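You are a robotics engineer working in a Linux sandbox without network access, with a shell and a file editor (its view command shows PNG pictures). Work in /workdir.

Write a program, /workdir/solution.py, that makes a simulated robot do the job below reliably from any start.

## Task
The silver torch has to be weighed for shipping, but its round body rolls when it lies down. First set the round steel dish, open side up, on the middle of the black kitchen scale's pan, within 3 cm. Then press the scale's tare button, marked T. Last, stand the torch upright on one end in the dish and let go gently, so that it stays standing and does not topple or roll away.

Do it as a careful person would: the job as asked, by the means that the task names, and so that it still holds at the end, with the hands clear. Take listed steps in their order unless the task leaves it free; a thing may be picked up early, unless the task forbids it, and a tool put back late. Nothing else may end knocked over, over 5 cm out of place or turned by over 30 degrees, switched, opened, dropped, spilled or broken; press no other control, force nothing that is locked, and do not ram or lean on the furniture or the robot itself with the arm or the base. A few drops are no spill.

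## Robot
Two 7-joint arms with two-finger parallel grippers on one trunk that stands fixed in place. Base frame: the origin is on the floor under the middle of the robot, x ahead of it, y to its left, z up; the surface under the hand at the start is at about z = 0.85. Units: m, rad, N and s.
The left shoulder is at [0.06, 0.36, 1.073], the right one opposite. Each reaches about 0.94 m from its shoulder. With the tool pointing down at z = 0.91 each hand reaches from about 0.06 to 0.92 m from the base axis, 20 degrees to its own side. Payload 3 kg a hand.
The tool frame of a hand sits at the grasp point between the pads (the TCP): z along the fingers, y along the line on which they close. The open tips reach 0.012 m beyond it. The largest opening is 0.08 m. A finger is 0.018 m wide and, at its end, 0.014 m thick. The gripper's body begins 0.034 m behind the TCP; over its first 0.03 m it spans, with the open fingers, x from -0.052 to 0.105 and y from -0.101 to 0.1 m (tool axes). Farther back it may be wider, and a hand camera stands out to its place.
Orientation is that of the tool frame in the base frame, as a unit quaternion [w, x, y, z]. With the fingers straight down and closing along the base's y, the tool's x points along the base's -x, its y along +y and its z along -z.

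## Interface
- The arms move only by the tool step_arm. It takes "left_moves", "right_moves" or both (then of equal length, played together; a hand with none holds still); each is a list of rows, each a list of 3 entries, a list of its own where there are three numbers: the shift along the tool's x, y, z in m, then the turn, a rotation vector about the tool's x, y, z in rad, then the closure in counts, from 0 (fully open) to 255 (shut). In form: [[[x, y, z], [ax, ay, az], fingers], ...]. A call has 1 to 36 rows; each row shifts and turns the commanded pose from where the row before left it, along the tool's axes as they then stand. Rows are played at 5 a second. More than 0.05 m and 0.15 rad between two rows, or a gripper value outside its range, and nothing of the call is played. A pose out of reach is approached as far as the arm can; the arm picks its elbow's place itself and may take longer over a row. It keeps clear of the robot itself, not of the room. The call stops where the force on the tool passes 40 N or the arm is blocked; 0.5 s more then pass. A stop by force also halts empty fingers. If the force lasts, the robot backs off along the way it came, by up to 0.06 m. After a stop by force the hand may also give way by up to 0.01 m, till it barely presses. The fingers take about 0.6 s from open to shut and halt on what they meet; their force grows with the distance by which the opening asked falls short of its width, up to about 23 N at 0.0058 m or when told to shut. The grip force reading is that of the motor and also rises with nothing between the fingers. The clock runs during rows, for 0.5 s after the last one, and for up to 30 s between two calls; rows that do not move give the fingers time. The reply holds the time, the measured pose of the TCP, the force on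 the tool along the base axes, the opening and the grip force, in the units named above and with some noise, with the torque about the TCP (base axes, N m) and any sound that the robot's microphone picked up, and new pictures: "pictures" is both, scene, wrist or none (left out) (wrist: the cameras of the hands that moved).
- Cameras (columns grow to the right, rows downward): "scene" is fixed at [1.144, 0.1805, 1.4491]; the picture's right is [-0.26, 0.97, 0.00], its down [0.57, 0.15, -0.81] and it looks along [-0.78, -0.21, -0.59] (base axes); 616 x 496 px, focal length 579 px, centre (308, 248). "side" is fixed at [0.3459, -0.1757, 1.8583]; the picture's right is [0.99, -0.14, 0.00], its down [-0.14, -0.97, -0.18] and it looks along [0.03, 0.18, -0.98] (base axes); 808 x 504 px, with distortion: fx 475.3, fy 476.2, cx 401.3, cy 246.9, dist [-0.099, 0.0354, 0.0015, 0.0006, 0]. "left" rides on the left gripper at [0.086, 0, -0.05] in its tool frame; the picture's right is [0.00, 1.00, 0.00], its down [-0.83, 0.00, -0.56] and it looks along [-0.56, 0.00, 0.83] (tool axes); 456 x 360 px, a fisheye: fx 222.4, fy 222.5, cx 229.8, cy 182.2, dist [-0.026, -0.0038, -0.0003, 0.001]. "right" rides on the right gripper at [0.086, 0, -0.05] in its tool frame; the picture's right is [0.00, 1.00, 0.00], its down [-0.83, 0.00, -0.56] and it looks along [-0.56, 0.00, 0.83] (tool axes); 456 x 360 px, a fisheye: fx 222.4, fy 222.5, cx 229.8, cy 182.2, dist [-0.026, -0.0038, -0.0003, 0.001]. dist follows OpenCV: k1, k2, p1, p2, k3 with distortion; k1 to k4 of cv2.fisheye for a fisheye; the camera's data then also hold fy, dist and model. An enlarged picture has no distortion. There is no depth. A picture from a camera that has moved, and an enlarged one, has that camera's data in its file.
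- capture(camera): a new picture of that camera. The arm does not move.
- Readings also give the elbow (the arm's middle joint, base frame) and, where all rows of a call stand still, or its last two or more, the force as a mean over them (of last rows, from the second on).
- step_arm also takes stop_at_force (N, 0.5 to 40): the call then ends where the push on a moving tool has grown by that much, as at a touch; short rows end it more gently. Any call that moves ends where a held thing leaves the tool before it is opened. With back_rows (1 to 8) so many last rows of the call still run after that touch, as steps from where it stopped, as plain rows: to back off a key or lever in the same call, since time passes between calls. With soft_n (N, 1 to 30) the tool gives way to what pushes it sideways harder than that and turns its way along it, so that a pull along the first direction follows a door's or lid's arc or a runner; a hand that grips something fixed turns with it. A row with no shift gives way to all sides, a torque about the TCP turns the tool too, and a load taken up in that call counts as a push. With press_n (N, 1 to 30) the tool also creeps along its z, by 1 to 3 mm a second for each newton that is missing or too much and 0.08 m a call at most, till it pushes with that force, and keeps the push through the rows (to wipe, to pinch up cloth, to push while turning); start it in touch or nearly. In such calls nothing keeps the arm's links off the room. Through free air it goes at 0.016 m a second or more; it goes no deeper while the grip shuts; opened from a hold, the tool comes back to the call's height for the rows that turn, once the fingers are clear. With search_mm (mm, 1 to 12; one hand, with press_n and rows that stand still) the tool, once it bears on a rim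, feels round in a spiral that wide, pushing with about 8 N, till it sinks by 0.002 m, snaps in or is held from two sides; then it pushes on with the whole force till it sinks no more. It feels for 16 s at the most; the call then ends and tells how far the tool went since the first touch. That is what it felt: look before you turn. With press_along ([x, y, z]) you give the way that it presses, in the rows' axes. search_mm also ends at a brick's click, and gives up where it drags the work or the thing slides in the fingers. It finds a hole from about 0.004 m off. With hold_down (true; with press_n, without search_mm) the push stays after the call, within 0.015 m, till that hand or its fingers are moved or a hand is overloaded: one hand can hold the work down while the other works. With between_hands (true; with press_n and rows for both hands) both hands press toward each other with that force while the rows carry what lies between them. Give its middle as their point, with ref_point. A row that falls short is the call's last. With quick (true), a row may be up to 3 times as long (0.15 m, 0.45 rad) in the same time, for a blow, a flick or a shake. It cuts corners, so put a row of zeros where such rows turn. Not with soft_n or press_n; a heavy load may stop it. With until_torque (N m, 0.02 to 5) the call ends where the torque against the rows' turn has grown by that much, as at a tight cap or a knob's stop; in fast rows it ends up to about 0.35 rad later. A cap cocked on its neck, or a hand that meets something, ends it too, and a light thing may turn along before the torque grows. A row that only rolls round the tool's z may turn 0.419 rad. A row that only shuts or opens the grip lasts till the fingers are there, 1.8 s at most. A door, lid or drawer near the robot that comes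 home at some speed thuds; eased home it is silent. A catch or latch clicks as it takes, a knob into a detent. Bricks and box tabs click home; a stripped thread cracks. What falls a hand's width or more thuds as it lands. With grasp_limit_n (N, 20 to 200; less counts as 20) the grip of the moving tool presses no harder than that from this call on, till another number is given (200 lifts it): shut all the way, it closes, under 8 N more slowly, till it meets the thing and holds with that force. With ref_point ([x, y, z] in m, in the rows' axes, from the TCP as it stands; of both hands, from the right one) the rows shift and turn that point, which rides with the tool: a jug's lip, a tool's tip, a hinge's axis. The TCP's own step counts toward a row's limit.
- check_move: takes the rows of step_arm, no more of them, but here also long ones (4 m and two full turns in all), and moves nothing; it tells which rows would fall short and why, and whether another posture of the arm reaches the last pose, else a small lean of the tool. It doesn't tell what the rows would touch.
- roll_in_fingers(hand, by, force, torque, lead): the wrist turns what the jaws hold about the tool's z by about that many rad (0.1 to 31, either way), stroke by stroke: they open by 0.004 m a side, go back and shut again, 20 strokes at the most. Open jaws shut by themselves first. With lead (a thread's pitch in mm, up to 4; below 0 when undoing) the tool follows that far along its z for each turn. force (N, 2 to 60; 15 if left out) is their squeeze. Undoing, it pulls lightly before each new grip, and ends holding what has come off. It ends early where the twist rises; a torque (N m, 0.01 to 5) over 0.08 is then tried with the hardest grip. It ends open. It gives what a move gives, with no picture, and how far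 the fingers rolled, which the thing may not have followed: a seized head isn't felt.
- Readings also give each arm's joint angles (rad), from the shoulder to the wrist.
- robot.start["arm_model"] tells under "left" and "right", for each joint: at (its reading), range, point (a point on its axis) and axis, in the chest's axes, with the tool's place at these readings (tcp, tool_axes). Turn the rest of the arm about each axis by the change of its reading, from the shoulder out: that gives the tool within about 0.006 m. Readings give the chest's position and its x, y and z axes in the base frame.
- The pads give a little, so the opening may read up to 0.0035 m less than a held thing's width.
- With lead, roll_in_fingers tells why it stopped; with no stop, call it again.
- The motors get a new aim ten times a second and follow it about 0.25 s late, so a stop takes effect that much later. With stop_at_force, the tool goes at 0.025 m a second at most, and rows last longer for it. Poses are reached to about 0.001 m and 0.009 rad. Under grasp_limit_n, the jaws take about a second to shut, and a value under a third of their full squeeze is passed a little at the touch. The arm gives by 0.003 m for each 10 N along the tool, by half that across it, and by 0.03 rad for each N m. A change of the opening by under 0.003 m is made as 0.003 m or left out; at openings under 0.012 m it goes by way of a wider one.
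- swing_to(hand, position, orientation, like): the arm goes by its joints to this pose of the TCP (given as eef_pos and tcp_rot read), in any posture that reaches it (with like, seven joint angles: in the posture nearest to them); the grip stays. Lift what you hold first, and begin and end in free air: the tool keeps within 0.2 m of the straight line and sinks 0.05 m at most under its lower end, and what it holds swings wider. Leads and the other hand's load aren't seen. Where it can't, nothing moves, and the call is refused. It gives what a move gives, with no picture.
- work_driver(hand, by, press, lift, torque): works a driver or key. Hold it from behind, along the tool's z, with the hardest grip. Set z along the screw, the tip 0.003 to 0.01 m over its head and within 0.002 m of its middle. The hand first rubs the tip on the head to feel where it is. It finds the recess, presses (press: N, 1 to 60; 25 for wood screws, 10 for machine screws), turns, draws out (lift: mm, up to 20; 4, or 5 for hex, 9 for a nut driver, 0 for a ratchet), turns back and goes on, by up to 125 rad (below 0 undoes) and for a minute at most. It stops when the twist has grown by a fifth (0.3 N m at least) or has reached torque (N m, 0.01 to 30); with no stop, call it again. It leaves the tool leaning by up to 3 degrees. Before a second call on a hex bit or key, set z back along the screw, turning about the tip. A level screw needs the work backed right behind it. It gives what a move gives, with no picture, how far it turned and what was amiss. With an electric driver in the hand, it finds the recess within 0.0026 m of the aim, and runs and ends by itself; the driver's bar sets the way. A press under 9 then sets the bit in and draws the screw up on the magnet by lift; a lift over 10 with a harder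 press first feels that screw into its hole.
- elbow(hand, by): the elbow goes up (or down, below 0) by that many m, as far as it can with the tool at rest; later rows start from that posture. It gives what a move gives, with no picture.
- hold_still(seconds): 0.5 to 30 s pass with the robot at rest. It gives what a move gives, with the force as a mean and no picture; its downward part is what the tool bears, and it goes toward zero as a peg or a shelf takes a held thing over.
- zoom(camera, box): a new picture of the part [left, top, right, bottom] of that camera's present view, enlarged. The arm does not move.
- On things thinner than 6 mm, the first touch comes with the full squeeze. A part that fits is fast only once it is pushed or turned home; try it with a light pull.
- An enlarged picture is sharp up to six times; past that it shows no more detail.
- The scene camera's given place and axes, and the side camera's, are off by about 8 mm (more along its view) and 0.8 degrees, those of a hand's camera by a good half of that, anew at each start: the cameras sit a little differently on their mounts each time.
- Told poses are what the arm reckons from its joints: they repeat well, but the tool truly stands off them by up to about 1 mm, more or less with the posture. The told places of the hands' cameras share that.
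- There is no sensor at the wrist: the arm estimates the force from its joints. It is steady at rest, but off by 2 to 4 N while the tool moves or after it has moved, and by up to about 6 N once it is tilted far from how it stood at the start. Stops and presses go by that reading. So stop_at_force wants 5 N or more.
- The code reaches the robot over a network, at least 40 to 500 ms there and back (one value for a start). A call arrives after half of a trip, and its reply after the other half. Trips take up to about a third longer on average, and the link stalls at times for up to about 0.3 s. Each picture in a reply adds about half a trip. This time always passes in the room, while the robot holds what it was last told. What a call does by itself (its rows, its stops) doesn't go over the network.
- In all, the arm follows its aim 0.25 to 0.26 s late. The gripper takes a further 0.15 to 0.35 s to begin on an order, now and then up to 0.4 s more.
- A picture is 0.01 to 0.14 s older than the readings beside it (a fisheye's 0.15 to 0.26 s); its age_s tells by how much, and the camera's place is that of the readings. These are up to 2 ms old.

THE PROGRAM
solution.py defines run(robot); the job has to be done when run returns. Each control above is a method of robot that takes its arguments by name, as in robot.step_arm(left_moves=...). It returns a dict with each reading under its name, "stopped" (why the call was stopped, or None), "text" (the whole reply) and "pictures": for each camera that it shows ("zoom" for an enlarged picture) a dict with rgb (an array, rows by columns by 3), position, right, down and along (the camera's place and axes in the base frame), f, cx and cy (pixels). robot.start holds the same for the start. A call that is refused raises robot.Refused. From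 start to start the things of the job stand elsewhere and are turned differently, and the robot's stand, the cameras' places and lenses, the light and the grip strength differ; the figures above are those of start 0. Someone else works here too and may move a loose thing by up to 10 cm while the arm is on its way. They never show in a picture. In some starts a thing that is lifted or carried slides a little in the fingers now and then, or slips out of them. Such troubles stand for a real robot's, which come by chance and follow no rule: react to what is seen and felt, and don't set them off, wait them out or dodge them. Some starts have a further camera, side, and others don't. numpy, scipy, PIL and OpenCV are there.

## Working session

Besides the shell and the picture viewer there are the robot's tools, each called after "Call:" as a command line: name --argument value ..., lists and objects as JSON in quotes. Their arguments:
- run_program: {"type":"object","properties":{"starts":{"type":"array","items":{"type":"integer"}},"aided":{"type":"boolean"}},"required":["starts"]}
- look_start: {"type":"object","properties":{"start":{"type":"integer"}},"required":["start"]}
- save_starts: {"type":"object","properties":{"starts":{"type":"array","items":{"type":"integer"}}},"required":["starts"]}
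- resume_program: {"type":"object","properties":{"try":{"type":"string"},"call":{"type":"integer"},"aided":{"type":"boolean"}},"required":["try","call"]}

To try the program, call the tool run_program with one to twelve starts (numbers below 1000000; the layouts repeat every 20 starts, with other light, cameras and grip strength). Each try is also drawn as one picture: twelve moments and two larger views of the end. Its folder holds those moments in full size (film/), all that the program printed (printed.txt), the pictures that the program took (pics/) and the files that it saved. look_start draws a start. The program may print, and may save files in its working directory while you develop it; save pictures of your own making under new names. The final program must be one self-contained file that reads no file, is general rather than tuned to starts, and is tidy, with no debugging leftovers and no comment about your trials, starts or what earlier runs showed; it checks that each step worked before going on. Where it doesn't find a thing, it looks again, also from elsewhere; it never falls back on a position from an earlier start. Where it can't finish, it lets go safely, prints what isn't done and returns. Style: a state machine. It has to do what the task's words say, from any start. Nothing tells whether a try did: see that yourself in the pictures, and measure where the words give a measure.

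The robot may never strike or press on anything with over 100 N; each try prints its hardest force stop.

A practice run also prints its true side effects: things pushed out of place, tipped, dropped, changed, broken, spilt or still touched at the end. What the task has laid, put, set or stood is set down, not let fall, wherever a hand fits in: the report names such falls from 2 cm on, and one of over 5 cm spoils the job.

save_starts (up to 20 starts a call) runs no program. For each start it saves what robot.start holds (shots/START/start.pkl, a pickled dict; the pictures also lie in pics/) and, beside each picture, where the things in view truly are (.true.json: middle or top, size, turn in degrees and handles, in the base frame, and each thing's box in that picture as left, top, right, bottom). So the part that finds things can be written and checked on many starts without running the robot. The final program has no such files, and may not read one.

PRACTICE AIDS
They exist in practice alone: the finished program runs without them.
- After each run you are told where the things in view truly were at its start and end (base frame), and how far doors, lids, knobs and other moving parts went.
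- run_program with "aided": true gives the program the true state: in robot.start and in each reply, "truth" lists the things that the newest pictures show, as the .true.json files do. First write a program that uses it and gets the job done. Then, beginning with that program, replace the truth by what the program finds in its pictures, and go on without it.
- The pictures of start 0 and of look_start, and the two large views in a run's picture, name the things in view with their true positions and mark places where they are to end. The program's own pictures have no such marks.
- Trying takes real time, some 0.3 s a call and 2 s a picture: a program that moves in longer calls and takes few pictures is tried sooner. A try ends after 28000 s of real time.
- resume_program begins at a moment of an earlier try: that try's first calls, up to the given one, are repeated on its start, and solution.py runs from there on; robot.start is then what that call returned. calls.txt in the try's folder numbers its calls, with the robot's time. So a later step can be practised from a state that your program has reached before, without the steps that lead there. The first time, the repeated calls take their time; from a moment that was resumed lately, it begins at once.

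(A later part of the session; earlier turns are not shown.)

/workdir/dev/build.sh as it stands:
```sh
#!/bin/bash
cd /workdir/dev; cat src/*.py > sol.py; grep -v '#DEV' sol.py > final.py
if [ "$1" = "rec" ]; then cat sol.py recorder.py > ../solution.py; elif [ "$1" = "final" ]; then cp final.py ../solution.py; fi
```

```bash
cd /workdir; cat dev/src/b_vision.py; cat dev/recorder.py; ls runs | tail -20
```

```text
# ---------------------------------------------------------------------------- seeing

def edge_field(rgb):
    """Thin edges as unit vectors of twice their normal's angle, so that the sign drops out."""
    image = cv2.GaussianBlur(rgb.astype(np.float32), (0, 0), 0.9)
    dx, dy = (cv2.Sobel(image, cv2.CV_32F, *order) / 8 for order in ((1, 0), (0, 1)))
    strongest = (dx * dx + dy * dy).argmax(2)[..., None]
    dx, dy = (np.take_along_axis(d, strongest, 2)[..., 0] for d in (dx, dy))
    ridge = cv2.Canny((16 * dx).astype(np.int16), (16 * dy).astype(np.int16), 40, 64,
                      L2gradient=True) > 0
    weight = ridge / (dx * dx + dy * dy + np.float32(4 ** 2))
    return np.dstack([(dx * dx - dy * dy) * weight, 2 * dx * dy * weight])


def widened(field, sigma):
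    field = cv2.GaussianBlur(field, (0, 0), sigma) * np.float32(sigma * np.sqrt(2 * np.pi))
    return field / np.maximum(1, np.hypot(field[..., :1], field[..., 1:]))


def sample(image, pixels):
    flat = pixels.reshape(-1, pixels.shape[-2], 2).astype(np.float32)
    values = cv2.remap(image, flat, None, cv2.INTER_LINEAR)
    return values.reshape(pixels.shape[:-1] + image.shape[2:])


def table_grid(height=0.0):
    x, y = np.meshgrid(*(np.arange(*limits, CELL) for limits in AREA), indexing="ij")
    return np.dstack([x, y, np.full(x.shape, TABLE + height)])


class View:
    """A picture with its camera, and with the parts of it that the robot's own arms hide."""

    def __init__(self, picture, balls, correction=np.eye(4)):
        self.camera = picture
        self.rgb = np.ascontiguousarray(picture["rgb"])
        self.log = np.log(self.rgb.astype(np.float32) + 16)
        self.eye = apply(correction, np.array([picture["position"]], float))[0]
        self.axes = [picture[key] for key in ("right", "down", "along")] @ correction[:3, :3].T
        self.edges = edge_field(self.rgb)
        self.free_range = self._free_range(balls)
        self._fields = {}
        self.bare, self.metal = self._materials()

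    def project(self, points):
        camera = self.camera
        x, y, z = np.moveaxis((points - self.eye) @ self.axes.T, -1, 0)
        across = np.hypot(x, y) + 1e-9
        k = camera.get("dist")
        if camera.get("model") == "fisheye":
            angle = np.minimum(np.arctan2(across, z), 1.7)
            radius = angle * np.polyval([*k[::-1], 1], angle * angle)
        else:
            radius = np.minimum(across / np.maximum(z, 1e-3), 3)
            if k is not None:
                radius = radius * np.polyval([k[4], k[1], k[0], 1], np.minimum(radius ** 2, 1.5))
        return np.stack([camera["cx"] + camera["f"] * radius * x / across,
                         camera["cy"] + camera.get("fy", camera["f"]) * radius * y / across], -1)

    def _free_range(self, balls):
        """For each pixel, how far its ray runs before it meets the robot."""
        free = np.full(self.rgb.shape[:2], 9, np.float32)
        ranges = np.linalg.norm(balls[:, :3] - self.eye, axis=1)
        ring = circle(1, 0, np.linspace(0, 2 * np.pi, 16, endpoint=False))[0]
        for index in np.argsort(-ranges):
            centre, radius, reach = balls[index, :3], balls[index, 3], ranges[index]
            sight = (centre - self.eye) / reach
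            if reach > 1.2 * radius and sight @ self.axes[2] > 0.2:
                across = np.linalg.svd(sight[None])[2][1:]
                rim = centre + ring[:, :2] @ across * radius / np.sqrt(1 - (radius / reach) ** 2)
                cv2.fillConvexPoly(free, np.rint(self.project(rim)).astype(np.int32), float(reach))
        if self.camera.get("model") == "fisheye":
            rows, columns = np.indices(free.shape)
            off_centre = np.hypot(columns - free.shape[1] / 2, rows - free.shape[0] / 2)
            free[off_centre > 0.485 * free.shape[1]] = 0
        return cv2.erode(free, np.ones((5, 5)), borderType=cv2.BORDER_CONSTANT, borderValue=0)

    def sees(self, points, pixels):
        return sample(self.free_range, pixels) > np.linalg.norm(points - self.eye, axis=-1)

    def _materials(self):
        """Masks of the pixels that look like the bare table top, and like bright grey metal."""
        smooth = cv2.GaussianBlur(self.log, (0, 0), 1.0)
        light = smooth.mean(2)
        tint = smooth - light[..., None]
        grid = table_grid()
        pixels = self.project(grid)
        seen = self.sees(grid, pixels)
        if not seen.any():
            return np.zeros((2,) + light.shape, np.float32)
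        levels = sample(light, pixels)
        level = np.percentile(levels[seen], 85)
        tint = tint - np.median(sample(tint, pixels)[seen & (levels > level - 0.25)], 0)
        off_colour = np.abs(tint).max(2)
        rough = cv2.GaussianBlur(np.abs(light - cv2.GaussianBlur(light, (0, 0), 2.0)), (0, 0), 1.5)
        alike = np.uint8((light > level - 0.35) & (off_colour < 0.06))
        bare = cv2.morphologyEx(alike & (rough < 0.008), cv2.MORPH_OPEN, np.ones((7, 7)))
        for _ in range(6):
            bare = cv2.dilate(bare, None) & alike
        letter = np.ones((3, 3) if self.camera.get("model") == "fisheye" else (7, 7))
        printed = cv2.dilate(cv2.morphologyEx(light, cv2.MORPH_BLACKHAT, letter), letter) > 0.3
        return np.float32(bare), np.float32((light > level - 0.9) & (off_colour < 0.11) & ~printed)

    def _blurred(self, level):
        if level not in self._fields:
            sigma = 2 ** (level / 2)
            light = cv2.GaussianBlur(2 * self.log.mean(2), (0, 0), 0.8 * sigma)
            self._fields[level] = widened(self.edges, sigma), light
        return self._fields[level]

    def support(self, thing, poses, slack):
        """For each pose: the summed fit of its outline to the picture, and the share in view."""
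        eyes = apply(inverse(poses), self.eye[None])[:, 0]
        points, tangents, contrasts, members, shown = thing.outline(eyes)
        places = apply(poses, points)
        pixels = self.project(places)
        dx, dy = np.moveaxis(self.project(apply(poses, points + 1e-4 * tangents)) - pixels, -1, 0)
        outward = np.stack([-dy, dx], -1) / (np.hypot(dx, dy)[..., None] + 1e-12)
        zoom = self.camera["f"] / np.linalg.norm(places - self.eye, axis=-1, keepdims=True)
        level = int(np.clip(np.rint(2 * np.log2(slack * np.median(zoom[:, 0]))), 0, 8))
        edges, light = self._blurred(level)
        reach = np.maximum(thing.DEPTH * zoom, 1 + 2 ** (level / 2))
        edge, (u, v) = sample(edges, pixels), np.moveaxis(outward, -1, 0)
        on_edge = np.maximum(edge[..., 0] * (u * u - v * v) + edge[..., 1] * 2 * u * v, -0.3)
        rise = sample(light, pixels + reach * outward) - sample(light, pixels - reach * outward)
        fit = np.where(contrasts, (on_edge + np.tanh(contrasts * rise)) / 2, on_edge)
        if thing.METAL is not None:
            metal = sample(self.metal, self.project(apply(poses, thing.METAL)))
            fit = fit * np.minimum(metal.mean(1, keepdims=True) / 0.8, 1) ** 3
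        weights = shown * self.sees(places, pixels) * (zoom[:, :1, 0] > 370)
        sizes = np.maximum(np.broadcast_to(shown, fit.shape) @ members, 1)
        return (fit * weights) @ members / sizes, weights @ members / sizes


def match(thing, poses, views, slack=0.001):
    """How well the outline fits the views: about 1 at best, and low if any part is missing."""
    fit, share = np.sum([view.support(thing, poses.reshape(-1, 4, 4), slack) for view in views], 0)
    parts = np.maximum(fit / np.maximum(share, 0.75), 0)
    return (np.exp(np.log(parts + 0.1).mean(1)) - 0.1).reshape(poses.shape[:-2])


def best_of(fits):
    """A fit is a pair of a match and a pose."""
    return max(fits, key=lambda fit: fit[0])


def refine(thing, start, views, spread, pivot=None):
    """The match and the pose that fits the views best near start.

    spread says how far it may shift along and turn about the axes of pivot, or the base's.
    """
    random = np.random.default_rng(0)
    pivot = pose(place_of(start)) if pivot is None else pivot

    def varied(steps):
        return pivot @ pose(steps[..., :3], steps[..., 3:]) @ inverse(pivot) @ start

    mean, steps = np.zeros(6), random.normal(size=(400, 6)) * spread
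    for slack in (0.004, 0.003, 0.003, 0.002, 0.002, 0.0015, 0.001, 0.001, 0.0007):
        steps[0] = mean
        best = steps[np.argsort(-match(thing, varied(steps), views, slack))[:20]]
        mean = best.mean(0)
        steps = (mean + 0.3 * random.normal(size=(160, 20)) @ (best - mean)
                 + 0.06 * random.normal(size=(160, 6)) * spread)
    return float(match(thing, varied(mean), views)), varied(mean)


def search(thing, poses, views, spread, count=4, apart=(0.5, 0.025)):
    """Try all the poses roughly and the likeliest ones closely; fits, the best one first.

    Of poses that differ by less than apart (in their axes, in their places), only one is tried.
    """
    poses = poses.reshape(-1, 4, 4)
    batches = np.array_split(poses, len(poses) // 4000 + 1)
    scores = np.concatenate([match(thing, batch, views, 0.005) for batch in batches])
    fits = []
    for _ in range(count):
        best = poses[scores.argmax()]
        fits.append(refine(thing, best, views, spread))
        alike = np.abs(poses - best)[:, :3].max(1) < np.repeat(apart, (3, 1))
        scores[alike.all(1)] = -np.inf
    return sorted(fits, key=lambda fit: -fit[0])


def mount_correction(picture, tool):
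    """How a hand camera truly sits, in the tool frame: found from its view of the open fingers."""
    offsets = np.array(list(itertools.product(np.arange(-0.021, 0.022, 0.003), repeat=3)))
    views = [View(picture, np.zeros((0, 4)))]
    poses = tool @ pose(offsets)
    start = poses[match(Fingers, poses, views, 0.0015).argmax()]
    score, seen = refine(Fingers, start, views, (0.002, 0.002, 0.002, 0.008, 0, 0), start)
    return score, inverse(seen) @ tool


def count_glyphs(view, scale):
    """How many characters the scale's display shows: dark spots of their size, at any threshold."""
    step = 0.00025
    x, y = np.meshgrid(*(np.arange(low - 0.006, high + 0.006, step) for low, high in Scale.DISPLAY),
                       indexing="ij")
    points = apply(scale, np.dstack([x, y, np.full(x.shape, Scale.TOP)]))
    light = cv2.GaussianBlur(sample(view.rgb, view.project(points)).mean(2), (0, 0), 1.0)
    ink = cv2.morphologyEx(light, cv2.MORPH_BLACKHAT, np.ones((19, 19))) / np.percentile(light, 80)
    counts = []
    for level in np.geomspace(0.06, 0.5, 8):
        spots = ndimage.label(ink > level)[0]
        sizes = [np.multiply(spots[box].shape, step) for box in ndimage.find_objects(spots)]
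        counts.append(sum(0.011 < tall < 0.018 and 0.006 < wide < 0.013 for tall, wide in sizes))
    return max(counts)


class Room:
    """What stands on the table: a block of cells, carved by each ray that ends on the bare top."""
    CELLS = np.stack([table_grid(height) for height in np.arange(CELL / 2, 0.26, CELL)], 2)

    def __init__(self):
        self.seen, self.free = np.zeros((2,) + self.CELLS.shape[:3], bool)
        self.votes = np.zeros(self.CELLS.shape[:2], int)      # for and against being bare table
        self.known = np.zeros(self.CELLS.shape[:2], bool)     # where the things of the job stood

    def carve(self, view, doubt=0.0):
        """Take in a view whose aim may be off by the angle doubt."""
        size = 2 * int(doubt * view.camera["f"]) + 1
        bare = cv2.erode(view.bare, cv2.getStructuringElement(cv2.MORPH_ELLIPSE, (size, size)))
        pixels = view.project(self.CELLS)
        seen = view.sees(self.CELLS, pixels)
        free = seen & (sample(bare, pixels) > 0.5)
        self.free |= free
        if not doubt:
            self.seen |= seen
            self.votes += 2 * free[..., 0] - seen[..., 0]

    def exempt(self, balls):
        """What has been seen at these balls is a thing of the job, and no clutter."""
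        apart = np.linalg.norm(table_grid()[:, :, None, :2] - balls[:, :2], axis=-1) - balls[:, 3]
        self.known |= apart.min(2) < 0.025

    def relief(self):
        """Mask of the table top from its front edge on, and the greatest heights of its clutter."""
        bare = ndimage.binary_opening(self.votes > 0, iterations=2)
        if not bare.any():
            raise Trouble("the table is not in view")
        parts = ndimage.label(ndimage.binary_dilation(bare, iterations=5))[0]
        top = np.uint8(bare & (parts == np.bincount(parts[bare]).argmax()))
        cv2.fillConvexPoly(top, cv2.convexHull(cv2.findNonZero(top)), 1)
        top = np.maximum.accumulate(top)
        heights = CELL * np.cumprod(self.seen & ~self.free, 2).sum(2)
        return top > 0, heights * (ndimage.binary_erosion(top) & ~self.known)


def signed_distance(inside):
    return CELL * (ndimage.distance_transform_edt(inside) - ndimage.distance_transform_edt(~inside)
                   + 0.5 - inside)


class Obstacles:
    """Distances to the clutter, to the table and its edge, and to the things that are not held."""

    def __init__(self, room, places, handled, other_arm=np.zeros((0, 4))):
        grid, (top, heights) = table_grid(), room.relief()
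        self.clutter = signed_distance(Room.CELLS[..., 2] > TABLE + heights[..., None])
        self.scale = places[Scale]
        self.dish = places[Dish] if handled is not Dish else shift(z=-1)
        self.balls = other_arm
        if handled is not Torch:
            self.balls = np.vstack([other_arm, placed(places[Torch], Torch.BALLS)])
        self.inset = signed_distance(top)
        self.openness = np.minimum(self.inset, self._distances(grid))

    @staticmethod
    def _look_up(field, points):
        cells = (points - Room.CELLS[0, 0, 0])[..., :field.ndim] / CELL
        return ndimage.map_coordinates(field, np.moveaxis(cells, -1, 0), order=1, mode="nearest")

    def _distances(self, points):
        above_map = np.maximum(points[..., 2] - Room.CELLS[0, 0, -1, 2], 0)
        x, y, z = np.moveaxis(apply(inverse(self.dish), points), -1, 0)
        squares = ((points ** 2).sum(-1)[..., None] - 2 * points @ self.balls[:, :3].T
                   + (self.balls[:, :3] ** 2).sum(1))
        return np.min([self._look_up(self.clutter, points) + above_map,
                       Scale.gap(self.scale, points),
                       np.hypot(np.hypot(x, y) - Dish.RIM, np.maximum(z - Dish.HEIGHT, 0)),
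                       (np.sqrt(np.abs(squares)) - self.balls[:, 3]).min(-1, initial=1)], 0)

    def gaps(self, balls):
        return np.minimum(self._distances(balls[..., :3]), balls[..., 2] - TABLE) - balls[..., 3]

    def margins(self, points):
        """For a thing that falls at these points: how far it is to the edge, and to anything."""
        return np.stack([self._look_up(field, points) for field in (self.inset, self.openness)], -1)

    def open_spot(self, near):
        """A place on the table with room all round it, in easy reach and not far from a pose."""
        grid = table_grid()
        merit = (np.minimum(self.openness, 0.14)
                 - 0.1 * np.linalg.norm(grid - place_of(near), axis=-1)
                 - np.maximum(np.linalg.norm(grid[..., :2], axis=-1) - 0.55, 0))
        return pose(grid.reshape(-1, 3)[merit.argmax()])


# ---- development only: records every call, and keeps the printed detail in a file
import pickle as _pickle, builtins as _b
_lines = []
def print(*a):
    _lines.append('[%d] ' % (len(REC.log) - 1) + ' '.join(str(x) for x in a))
    if str(a[0])[:1].isupper(): _b.print(*a)
class _Rec:
    def __init__(s, robot):
        s._r = robot; s.start = robot.start; s.Refused = robot.Refused; s.log = [('start', {}, robot.start)]
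    def __getattr__(s, name):
        f = getattr(s._r, name)
        def g(**kw):
            try: d = f(**kw)
            except s.Refused as e:
                s.log.append((name, kw, {'refused': str(e)})); raise
            s.log.append((name, kw, d)); return d
        return g
_run = run
def run(robot):
    global REC
    REC = _Rec(robot)
    try: _run(REC)
    finally:
        open('detail.txt', 'w').write('\n'.join(_lines) + '\n')
        for n, kw, d in REC.log:
            for p in (d.get('pictures') or {}).values():
                if 'rgb' in p: p['png'] = cv2.imencode('.png', np.ascontiguousarray(p.pop('rgb')))[1]
        _pickle.dump(REC.log, open('log.pkl', 'wb'))
022_start1897
023_start1392
023_start2212
023_start2313
023_start2414
023_start2517
023_start2611
023_start2715
023_start2819
024_start2517
024_start2904
024_start3000
024_start3101
024_start3202
024_start3303
024_start3405
024_start3506
024_start3607
024_start3708
025_start3506
```

```bash
cd /workdir; dev/build.sh rec; python -c "import ast;ast.parse(open('solution.py').read())"; wc -l solution.py
```

```text
1418 solution.py
```

Call:
run_program --starts '[3506,3809,3910,4012,4115,4217]'

```text
start 3506: the program ran to its end; ended at 275 s after 213 calls; force stops 0; side effects: none; picture: runs/026_start3506/film.png
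truly, at the start (base frame, m): steel parts dish middle [0.434, 0.144, 0.871], turned -105.0 degrees; kitchen scale pan top [0.728, 0.131, 0.868], turned -87.0 degrees; kitchen scale tare button middle [0.627, 0.071, 0.869], slid to -0.0 (shut 0.0, open 0.002); torch middle [0.48, -0.302, 0.872], turned 135.0 degrees; parts dish top [0.434, 0.144, 0.864], turned -105.0 degrees; lid middle [0.64, -0.46, 1.06], turned -70.0 degrees; ink pad middle [0.69, -0.14, 0.858], turned -94.0 degrees; rubber stamp middle [0.63, -0.04, 0.889], turned -82.0 degrees; index card middle [0.63, -0.32, 0.851], turned -85.0 degrees; water bottle middle [0.64, -0.46, 0.956], turned -70.0 degrees; pen middle [0.69, 0.27, 0.855], turned -10.0 degrees; demo flyer middle [0.485, 0.52, 0.85], its own corners [[0.4, 0.423, 0.85], [0.548, 0.408, 0.85], [0.57, 0.617, 0.85], [0.422, 0.632, 0.85]], 100% lying open; kitchen scale middle [0.71, 0.13, 0.859], turned -87.0 degrees; grey laptop right key middle [0.725, 0.423, 0.873], slid to -0.0 (shut 0.0, open 0.002); pencil middle [0.873, -0.117, 0.927], turned -90.0 degrees; grey laptop down key middle [0.725, 0.441, 0.873], slid to -0.0 (shut 0.0, open 0.002)
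truly, at the end (base frame, m): steel parts dish middle [0.732, 0.133, 0.889], turned -56.0 degrees; kitchen scale pan top [0.728, 0.131, 0.868], turned -87.0 degrees; kitchen scale tare button middle [0.627, 0.071, 0.869], slid to -0.0 (shut 0.0, open 0.002); torch middle [0.731, 0.138, 0.964], turned -12.0 degrees; parts dish top [0.732, 0.133, 0.882], turned -56.0 degrees; lid middle [0.64, -0.46, 1.06], turned -70.0 degrees; water bottle middle [0.64, -0.46, 0.956], turned -70.0 degrees; index card middle [0.63, -0.32, 0.851], turned -85.0 degrees; pen middle [0.69, 0.27, 0.855], turned -10.0 degrees; rubber stamp middle [0.63, -0.04, 0.889], turned -82.0 degrees; demo flyer middle [0.485, 0.52, 0.85], its own corners [[0.4, 0.423, 0.85], [0.548, 0.408, 0.85], [0.57, 0.617, 0.85], [0.422, 0.632, 0.85]], 100% lying open; ink pad middle [0.69, -0.14, 0.858], turned -94.0 degrees
truly, parts that move: kitchen scale tare button slides from 0 (shut) to 2 (open) mm: -0 at the start, -0 to 1.5 on the way, -0 at the end; grey laptop right key slides from 0 (shut) to 2 (open) mm: -0 at the start, -0 to -0 on the way, -0 at the end; grey laptop down key slides from 0 (shut) to 2 (open) mm: -0 at the start, -0 to -0 on the way, -0 at the end; grey laptop end key slides from 0 (shut) to 2 (open) mm: -0 at the start, -0 to -0 on the way, -0 at the end; grey laptop pgdn key slides from 0 (shut) to 2 (open) mm: -0 at the start, -0 to -0 on the way, -0 at the end; grey laptop shift key slides from 0 (shut) to 2 (open) mm: -0 at the start, -0 to -0 on the way, -0 at the end; grey laptop pgup key slides from 0 (shut) to 2 (open) mm: -0 at the start, -0 to -0 on the way, -0 at the end; grey laptop enter key slides from 0 (shut) to 2 (open) mm: -0 at the start, -0 to -0 on the way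, -0 at the end
Setback in carry: the load has slipped out of the fingers
Setback in carry: the load has slipped out of the fingers
Setback in carry: the load has slipped out of the fingers
Done: the dish is on the pan, the scale is tared and the torch stands in the dish.

start 3809: the program ran to its end; ended at 200 s after 133 calls; force stops 0; side effects: none; picture: runs/026_start3809/film.png
truly, at the start (base frame, m): steel parts dish middle [0.411, 0.05, 0.871], turned -173.0 degrees; kitchen scale pan top [0.678, 0.131, 0.868], turned -87.0 degrees; kitchen scale tare button middle [0.577, 0.07, 0.869], slid to -0.0 (shut 0.0, open 0.002); torch middle [0.407, -0.14, 0.872], turned 46.0 degrees; parts dish top [0.411, 0.05, 0.864], turned -173.0 degrees; lid middle [0.59, -0.46, 1.06], turned -70.0 degrees; index card middle [0.58, -0.32, 0.851], turned -85.0 degrees; ink pad middle [0.64, -0.14, 0.858], turned -94.0 degrees; water bottle middle [0.59, -0.46, 0.956], turned -70.0 degrees; rubber stamp middle [0.58, -0.04, 0.889], turned -82.0 degrees; pen middle [0.64, 0.27, 0.855], turned -10.0 degrees; grey laptop right key middle [0.675, 0.423, 0.873], slid to -0.0 (shut 0.0, open 0.002); grey laptop end key middle [0.693, 0.423, 0.873], slid to -0.0 (shut 0.0, open 0.002); grey laptop down key middle [0.675, 0.441, 0.873], slid to -0.0 (shut 0.0, open 0.002); grey laptop pgdn key middle [0.71, 0.423, 0.873], slid to -0.0 (shut 0.0, open 0.002); grey laptop up key middle [0.674, 0.459, 0.873], slid to -0.0 (shut 0.0, open 0.002)
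truly, at the end (base frame, m): steel parts dish middle [0.679, 0.126, 0.889], turned -150.0 degrees; kitchen scale pan top [0.678, 0.131, 0.868], turned -87.0 degrees; kitchen scale tare button middle [0.577, 0.07, 0.869], slid to -0.0 (shut 0.0, open 0.002); torch middle [0.672, 0.124, 0.964], turned -17.0 degrees; parts dish top [0.679, 0.126, 0.882], turned -150.0 degrees; lid middle [0.59, -0.46, 1.06], turned -70.0 degrees; water bottle middle [0.59, -0.46, 0.956], turned -70.0 degrees; index card middle [0.58, -0.32, 0.851], turned -85.0 degrees; pen middle [0.64, 0.27, 0.855], turned -10.0 degrees; ink pad middle [0.64, -0.14, 0.858], turned -94.0 degrees; rubber stamp middle [0.58, -0.04, 0.889], turned -82.0 degrees; demo flyer middle [0.435, 0.52, 0.85], its own corners [[0.351, 0.423, 0.85], [0.498, 0.408, 0.85], [0.52, 0.617, 0.85], [0.373, 0.632, 0.85]], 100% lying open; kitchen scale middle [0.66, 0.13, 0.859], turned -87.0 degrees; grey laptop right key middle [0.675, 0.423, 0.873], slid to -0.0 (shut 0.0, open 0.002); grey laptop down key middle [0.675, 0.441, 0.873], slid to -0.0 (shut 0.0, open 0.002)
truly, parts that move: kitchen scale tare button slides from 0 (shut) to 2 (open) mm: -0 at the start, -0 to 1.4 on the way, -0 at the end; grey laptop right key slides from 0 (shut) to 2 (open) mm: -0 at the start, -0 to -0 on the way, -0 at the end; grey laptop end key slides from 0 (shut) to 2 (open) mm: -0 at the start, -0 to -0 on the way, -0 at the end; grey laptop down key slides from 0 (shut) to 2 (open) mm: -0 at the start, -0 to -0 on the way, -0 at the end; grey laptop pgdn key slides from 0 (shut) to 2 (open) mm: -0 at the start, -0 to -0 on the way, -0 at the end; grey laptop up key slides from 0 (shut) to 2 (open) mm: -0 at the start, -0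 to -0 on the way, -0 at the end; grey laptop shift key slides from 0 (shut) to 2 (open) mm: -0 at the start, -0 to -0 on the way, -0 at the end; grey laptop pgup key slides from 0 (shut) to 2 (open) mm: -0 at the start, -0 to -0 on the way, -0 at the end
Done: the dish is on the pan, the scale is tared and the torch stands in the dish.

start 3910: the program ran to its end; ended at 210 s after 135 calls; force stops 0; side effects: none; picture: runs/026_start3910/film.png
truly, at the start (base frame, m): steel parts dish middle [0.404, 0.145, 0.871], turned -14.0 degrees; kitchen scale pan top [0.678, 0.131, 0.868], turned -87.0 degrees; kitchen scale tare button middle [0.577, 0.07, 0.869], slid to -0.0 (shut 0.0, open 0.002); torch middle [0.403, -0.147, 0.872], turned 168.0 degrees; parts dish top [0.404, 0.145, 0.864], turned -14.0 degrees; pen middle [0.64, 0.27, 0.855], turned -10.0 degrees; pencil middle [0.823, -0.117, 0.927], turned -90.0 degrees; grey laptop right key middle [0.675, 0.423, 0.873], slid to -0.0 (shut 0.0, open 0.002); kitchen scale middle [0.66, 0.13, 0.859], turned -87.0 degrees; pencil middle [0.837, -0.117, 0.927], turned -90.0 degrees; grey laptop end key middle [0.693, 0.423, 0.873], slid to -0.0 (shut 0.0, open 0.002); grey laptop down key middle [0.675, 0.441, 0.873], slid to -0.0 (shut 0.0, open 0.002); grey laptop pgdn key middle [0.71, 0.423, 0.873], slid to -0.0 (shut 0.0, open 0.002); grey laptop up key middle [0.674, 0.459, 0.873], slid to -0.0 (shut 0.0, open 0.002); grey laptop shift key middle [0.692, 0.457, 0.873], slid to -0.0 (shut 0.0, open 0.002); ink pad middle [0.64, -0.14, 0.858], turned -94.0 degrees
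truly, at the end (base frame, m): steel parts dish middle [0.683, 0.127, 0.889], turned -47.0 degrees; kitchen scale pan top [0.678, 0.131, 0.868], turned -87.0 degrees; kitchen scale tare button middle [0.577, 0.07, 0.869], slid to -0.0 (shut 0.0, open 0.002); torch middle [0.68, 0.123, 0.964], turned -21.0 degrees; parts dish top [0.683, 0.127, 0.882], turned -47.0 degrees; lid middle [0.59, -0.46, 1.06], turned -70.0 degrees; water bottle middle [0.59, -0.46, 0.956], turned -70.0 degrees; index card middle [0.58, -0.32, 0.851], turned -85.0 degrees; pen middle [0.64, 0.27, 0.855], turned -10.0 degrees; ink pad middle [0.64, -0.14, 0.858], turned -94.0 degrees; rubber stamp middle [0.58, -0.04, 0.889], turned -82.0 degrees; kitchen scale middle [0.66, 0.13, 0.859], turned -87.0 degrees; demo flyer middle [0.435, 0.52, 0.85], its own corners [[0.351, 0.423, 0.85], [0.498, 0.408, 0.85], [0.52, 0.617, 0.85], [0.373, 0.632, 0.85]], 100% lying open
truly, parts that move: kitchen scale tare button slides from 0 (shut) to 2 (open) mm: -0 at the start, -0 to 1.5 on the way, -0 at the end; grey laptop right key slides from 0 (shut) to 2 (open) mm: -0 at the start, -0 to -0 on the way, -0 at the end; grey laptop end key slides from 0 (shut) to 2 (open) mm: -0 at the start, -0 to -0 on the way, -0 at the end; grey laptop down key slides from 0 (shut) to 2 (open) mm: -0 at the start, -0 to -0 on the way, -0 at the end; grey laptop pgdn key slides from 0 (shut) to 2 (open) mm: -0 at the start, -0 to -0 on the way, -0 at the end; grey laptop up key slides from 0 (shut) to 2 (open) mm: -0 at the start, -0 to -0 on the way, -0 at the end; grey laptop shift key slides from 0 (shut) to 2 (open) mm: -0 at the start, -0 to -0 on the way, -0 at the end; right cupboard left door turns from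 0 (shut) to 100 (open) degrees: 0 at the start, 0 to 0 on the way, 0 at the end
Done: the dish is on the pan, the scale is tared and the torch stands in the dish.

start 4012: the program ran to its end; ended at 304 s after 175 calls; force stops 0; side effects: none; picture: runs/026_start4012/film.png
truly, at the start (base frame, m): steel parts dish middle [0.455, 0.032, 0.871], turned -179.0 degrees; kitchen scale pan top [0.678, 0.181, 0.868], turned -87.0 degrees; kitchen scale tare button middle [0.577, 0.12, 0.869], slid to -0.0 (shut 0.0, open 0.002); torch middle [0.397, -0.237, 0.872], turned 8.0 degrees; parts dish top [0.455, 0.032, 0.864], turned -179.0 degrees; lid middle [0.59, -0.41, 1.06], turned -70.0 degrees; ink pad middle [0.64, -0.09, 0.858], turned -94.0 degrees; index card middle [0.58, -0.27, 0.851], turned -85.0 degrees; rubber stamp middle [0.58, 0.01, 0.889], turned -82.0 degrees; water bottle middle [0.59, -0.41, 0.956], turned -70.0 degrees; kitchen scale middle [0.66, 0.18, 0.859], turned -87.0 degrees; pen middle [0.64, 0.32, 0.855], turned -10.0 degrees; pencil middle [0.823, -0.067, 0.927], turned -90.0 degrees; pencil middle [0.837, -0.067, 0.927], turned -90.0 degrees; pen pot middle [0.83, -0.05, 0.899], turned -90.0 degrees; grey laptop right key middle [0.675, 0.473, 0.873], slid to -0.0 (shut 0.0, open 0.002)
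truly, at the end (base frame, m): steel parts dish middle [0.685, 0.181, 0.889], turned -166.0 degrees; kitchen scale pan top [0.678, 0.181, 0.868], turned -87.0 degrees; kitchen scale tare button middle [0.577, 0.12, 0.869], slid to -0.0 (shut 0.0, open 0.002); torch middle [0.691, 0.182, 0.964], turned 3.0 degrees; parts dish top [0.685, 0.181, 0.882], turned -166.0 degrees; lid middle [0.59, -0.41, 1.06], turned -70.0 degrees; water bottle middle [0.59, -0.41, 0.956], turned -70.0 degrees; index card middle [0.58, -0.27, 0.851], turned -85.0 degrees; pen middle [0.64, 0.32, 0.855], turned -10.0 degrees; kitchen scale middle [0.66, 0.18, 0.859], turned -87.0 degrees; ink pad middle [0.64, -0.09, 0.858], turned -94.0 degrees; rubber stamp middle [0.58, 0.01, 0.889], turned -82.0 degrees
truly, parts that move: kitchen scale tare button slides from 0 (shut) to 2 (open) mm: -0 at the start, -0 to 1.5 on the way, -0 at the end; grey laptop right key slides from 0 (shut) to 2 (open) mm: -0 at the start, -0 to -0 on the way, -0 at the end; grey laptop end key slides from 0 (shut) to 2 (open) mm: -0 at the start, -0 to -0 on the way, -0 at the end; grey laptop down key slides from 0 (shut) to 2 (open) mm: -0 at the start, -0 to -0 on the way, -0 at the end; grey laptop pgdn key slides from 0 (shut) to 2 (open) mm: -0 at the start, -0 to -0 on the way, -0 at the end; grey laptop up key slides from 0 (shut) to 2 (open) mm: -0 at the start, -0 to -0 on the way, -0 at the end; grey laptop shift key slides from 0 (shut) to 2 (open) mm: -0 at the start, -0 to -0 on the way, -0 at the end; grey laptop enter key slides from 0 (shut) to 2 (open) mm: -0 at the start, -0 to -0 on the way, -0 at the end
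The dish is not where it was seen before.
Setback in carry: the load has slipped out of the fingers
Done: the dish is on the pan, the scale is tared and the torch stands in the dish.

start 4115: the program ran to its end; ended at 282 s after 212 calls; force stops 0; side effects: none; picture: runs/026_start4115/film.png
truly, at the start (base frame, m): steel parts dish middle [0.447, 0.114, 0.871], turned -9.0 degrees; kitchen scale pan top [0.678, 0.081, 0.868], turned -87.0 degrees; kitchen scale tare button middle [0.577, 0.021, 0.869], slid to -0.0 (shut 0.0, open 0.002); torch middle [0.418, -0.398, 0.872], turned 81.0 degrees; parts dish top [0.447, 0.114, 0.864], turned -9.0 degrees; lid middle [0.59, -0.51, 1.06], turned -70.0 degrees; water bottle middle [0.59, -0.51, 0.956], turned -70.0 degrees; index card middle [0.58, -0.37, 0.851], turned -85.0 degrees; ink pad middle [0.64, -0.19, 0.858], turned -94.0 degrees; pen middle [0.64, 0.22, 0.855], turned -10.0 degrees; rubber stamp middle [0.58, -0.09, 0.889], turned -82.0 degrees; kitchen scale middle [0.66, 0.08, 0.859], turned -87.0 degrees; pencil middle [0.823, -0.167, 0.927], turned -90.0 degrees; pencil middle [0.837, -0.167, 0.927], turned -90.0 degrees; grey laptop right key middle [0.675, 0.373, 0.873], slid to -0.0 (shut 0.0, open 0.002); grey laptop down key middle [0.675, 0.391, 0.873], slid to -0.0 (shut 0.0, open 0.002)
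truly, at the end (base frame, m): steel parts dish middle [0.681, 0.08, 0.889], turned -40.0 degrees; kitchen scale pan top [0.678, 0.081, 0.868], turned -87.0 degrees; kitchen scale tare button middle [0.577, 0.021, 0.869], slid to -0.0 (shut 0.0, open 0.002); torch middle [0.679, 0.083, 0.964], turned 17.0 degrees; parts dish top [0.681, 0.08, 0.882], turned -40.0 degrees; lid middle [0.59, -0.51, 1.06], turned -70.0 degrees; rubber stamp middle [0.58, -0.09, 0.889], turned -82.0 degrees; index card middle [0.58, -0.37, 0.851], turned -85.0 degrees; demo flyer middle [0.435, 0.47, 0.85], its own corners [[0.35, 0.373, 0.85], [0.498, 0.358, 0.85], [0.52, 0.567, 0.85], [0.372, 0.582, 0.85]], 100% lying open; ink pad middle [0.64, -0.19, 0.858], turned -94.0 degrees; pen middle [0.64, 0.22, 0.855], turned -10.0 degrees; water bottle middle [0.59, -0.51, 0.956], turned -70.0 degrees; grey laptop right key middle [0.675, 0.373, 0.873], slid to -0.0 (shut 0.0, open 0.002); grey laptop down key middle [0.675, 0.391, 0.873], slid to -0.0 (shut 0.0, open 0.002); grey laptop up key middle [0.674, 0.409, 0.873], slid to -0.0 (shut 0.0, open 0.002); grey laptop end key middle [0.692, 0.373, 0.873], slid to -0.0 (shut 0.0, open 0.002)
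truly, parts that move: kitchen scale tare button slides from 0 (shut) to 2 (open) mm: -0 at the start, -0 to 1.5 on the way, -0 at the end; grey laptop right key slides from 0 (shut) to 2 (open) mm: -0 at the start, -0 to -0 on the way, -0 at the end; grey laptop down key slides from 0 (shut) to 2 (open) mm: -0 at the start, -0 to -0 on the way, -0 at the end; grey laptop up key slides from 0 (shut) to 2 (open) mm: -0 at the start, -0 to -0 on the way, -0 at the end; grey laptop end key slides from 0 (shut) to 2 (open) mm: -0 at the start, -0 to -0 on the way, -0 at the end; grey laptop left key slides from 0 (shut) to 2 (open) mm: -0 at the start, -0 to -0 on the way, -0 at the end; grey laptop pgdn key slides from 0 (shut) to 2 (open) mm: -0 at the start, -0 to -0 on the way, -0 at the end; grey laptop shift key slides from 0 (shut) to 2 (open) mm: -0 at the start, -0 to -0 on the way, -0 at the end
Setback in carry: the load has slipped out of the fingers
Setback in carry: the load has slipped out of the fingers
Setback in carry: the load has slipped out of the fingers
Done: the dish is on the pan, the scale is tared and the torch stands in the dish.

start 4217: the program ran to its end; ended at 296 s after 155 calls; force stops 0; side effects: none; picture: runs/026_start4217/film.png
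truly, at the start (base frame, m): steel parts dish middle [0.363, 0.098, 0.871], turned -90.0 degrees; kitchen scale pan top [0.628, 0.081, 0.868], turned -87.0 degrees; kitchen scale tare button middle [0.527, 0.02, 0.869], slid to -0.0 (shut 0.0, open 0.002); torch middle [0.341, -0.342, 0.872], turned -113.0 degrees; parts dish top [0.363, 0.098, 0.864], turned -90.0 degrees; lid middle [0.54, -0.51, 1.06], turned -70.0 degrees; water bottle middle [0.54, -0.51, 0.956], turned -70.0 degrees; index card middle [0.53, -0.37, 0.851], turned -85.0 degrees; ink pad middle [0.59, -0.19, 0.858], turned -94.0 degrees; pencil middle [0.773, -0.167, 0.927], turned -90.0 degrees; pen middle [0.59, 0.22, 0.855], turned -10.0 degrees; pencil middle [0.787, -0.167, 0.927], turned -90.0 degrees; grey laptop pgdn key middle [0.66, 0.373, 0.873], slid to -0.0 (shut 0.0, open 0.002); grey laptop end key middle [0.643, 0.373, 0.873], slid to -0.0 (shut 0.0, open 0.002); grey laptop pgup key middle [0.678, 0.373, 0.873], slid to -0.0 (shut 0.0, open 0.002); grey laptop right key middle [0.625, 0.373, 0.873], slid to -0.0 (shut 0.0, open 0.002)
truly, at the end (base frame, m): steel parts dish middle [0.633, 0.081, 0.889], turned -84.0 degrees; kitchen scale pan top [0.628, 0.081, 0.868], turned -87.0 degrees; kitchen scale tare button middle [0.527, 0.02, 0.869], slid to -0.0 (shut 0.0, open 0.002); torch middle [0.631, 0.075, 0.964], turned 24.0 degrees; parts dish top [0.633, 0.081, 0.882], turned -84.0 degrees; lid middle [0.54, -0.51, 1.06], turned -70.0 degrees; rubber stamp middle [0.53, -0.09, 0.889], turned -82.0 degrees; ink pad middle [0.59, -0.19, 0.858], turned -94.0 degrees; index card middle [0.53, -0.37, 0.851], turned -85.0 degrees; pen middle [0.59, 0.22, 0.855], turned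 -10.0 degrees; water bottle middle [0.54, -0.51, 0.956], turned -70.0 degrees; demo flyer middle [0.385, 0.47, 0.85], its own corners [[0.301, 0.373, 0.85], [0.448, 0.358, 0.85], [0.47, 0.567, 0.85], [0.322, 0.582, 0.85]], 100% lying open; grey laptop right key middle [0.625, 0.373, 0.873], slid to -0.0 (shut 0.0, open 0.002); grey laptop down key middle [0.625, 0.391, 0.873], slid to -0.0 (shut 0.0, open 0.002); grey laptop end key middle [0.643, 0.373, 0.873], slid to -0.0 (shut 0.0, open 0.002); grey laptop up key middle [0.624, 0.409, 0.873], slid to -0.0 (shut 0.0, open 0.002)
truly, parts that move: kitchen scale tare button slides from 0 (shut) to 2 (open) mm: -0 at the start, -0 to 1.5 on the way, -0 at the end; grey laptop pgdn key slides from 0 (shut) to 2 (open) mm: -0 at the start, -0 to -0 on the way, -0 at the end; grey laptop end key slides from 0 (shut) to 2 (open) mm: -0 at the start, -0 to -0 on the way, -0 at the end; grey laptop pgup key slides from 0 (shut) to 2 (open) mm: -0 at the start, -0 to -0 on the way, -0 at the end; grey laptop right key slides from 0 (shut) to 2 (open) mm: -0 at the start, -0 to -0 on the way, -0 at the end; grey laptop down key slides from 0 (shut) to 2 (open) mm: -0 at the start, -0 to -0 on the way, -0 at the end; grey laptop up key slides from 0 (shut) to 2 (open) mm: -0 at the start, -0 to -0 on the way, -0 at the end; grey laptop space key slides from 0 (shut) to 2 (open) mm: -0 at the start, -0 to -0 on the way, -0 at the end
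Done: the dish is on the pan, the scale is tared and the torch stands in the dish.
```

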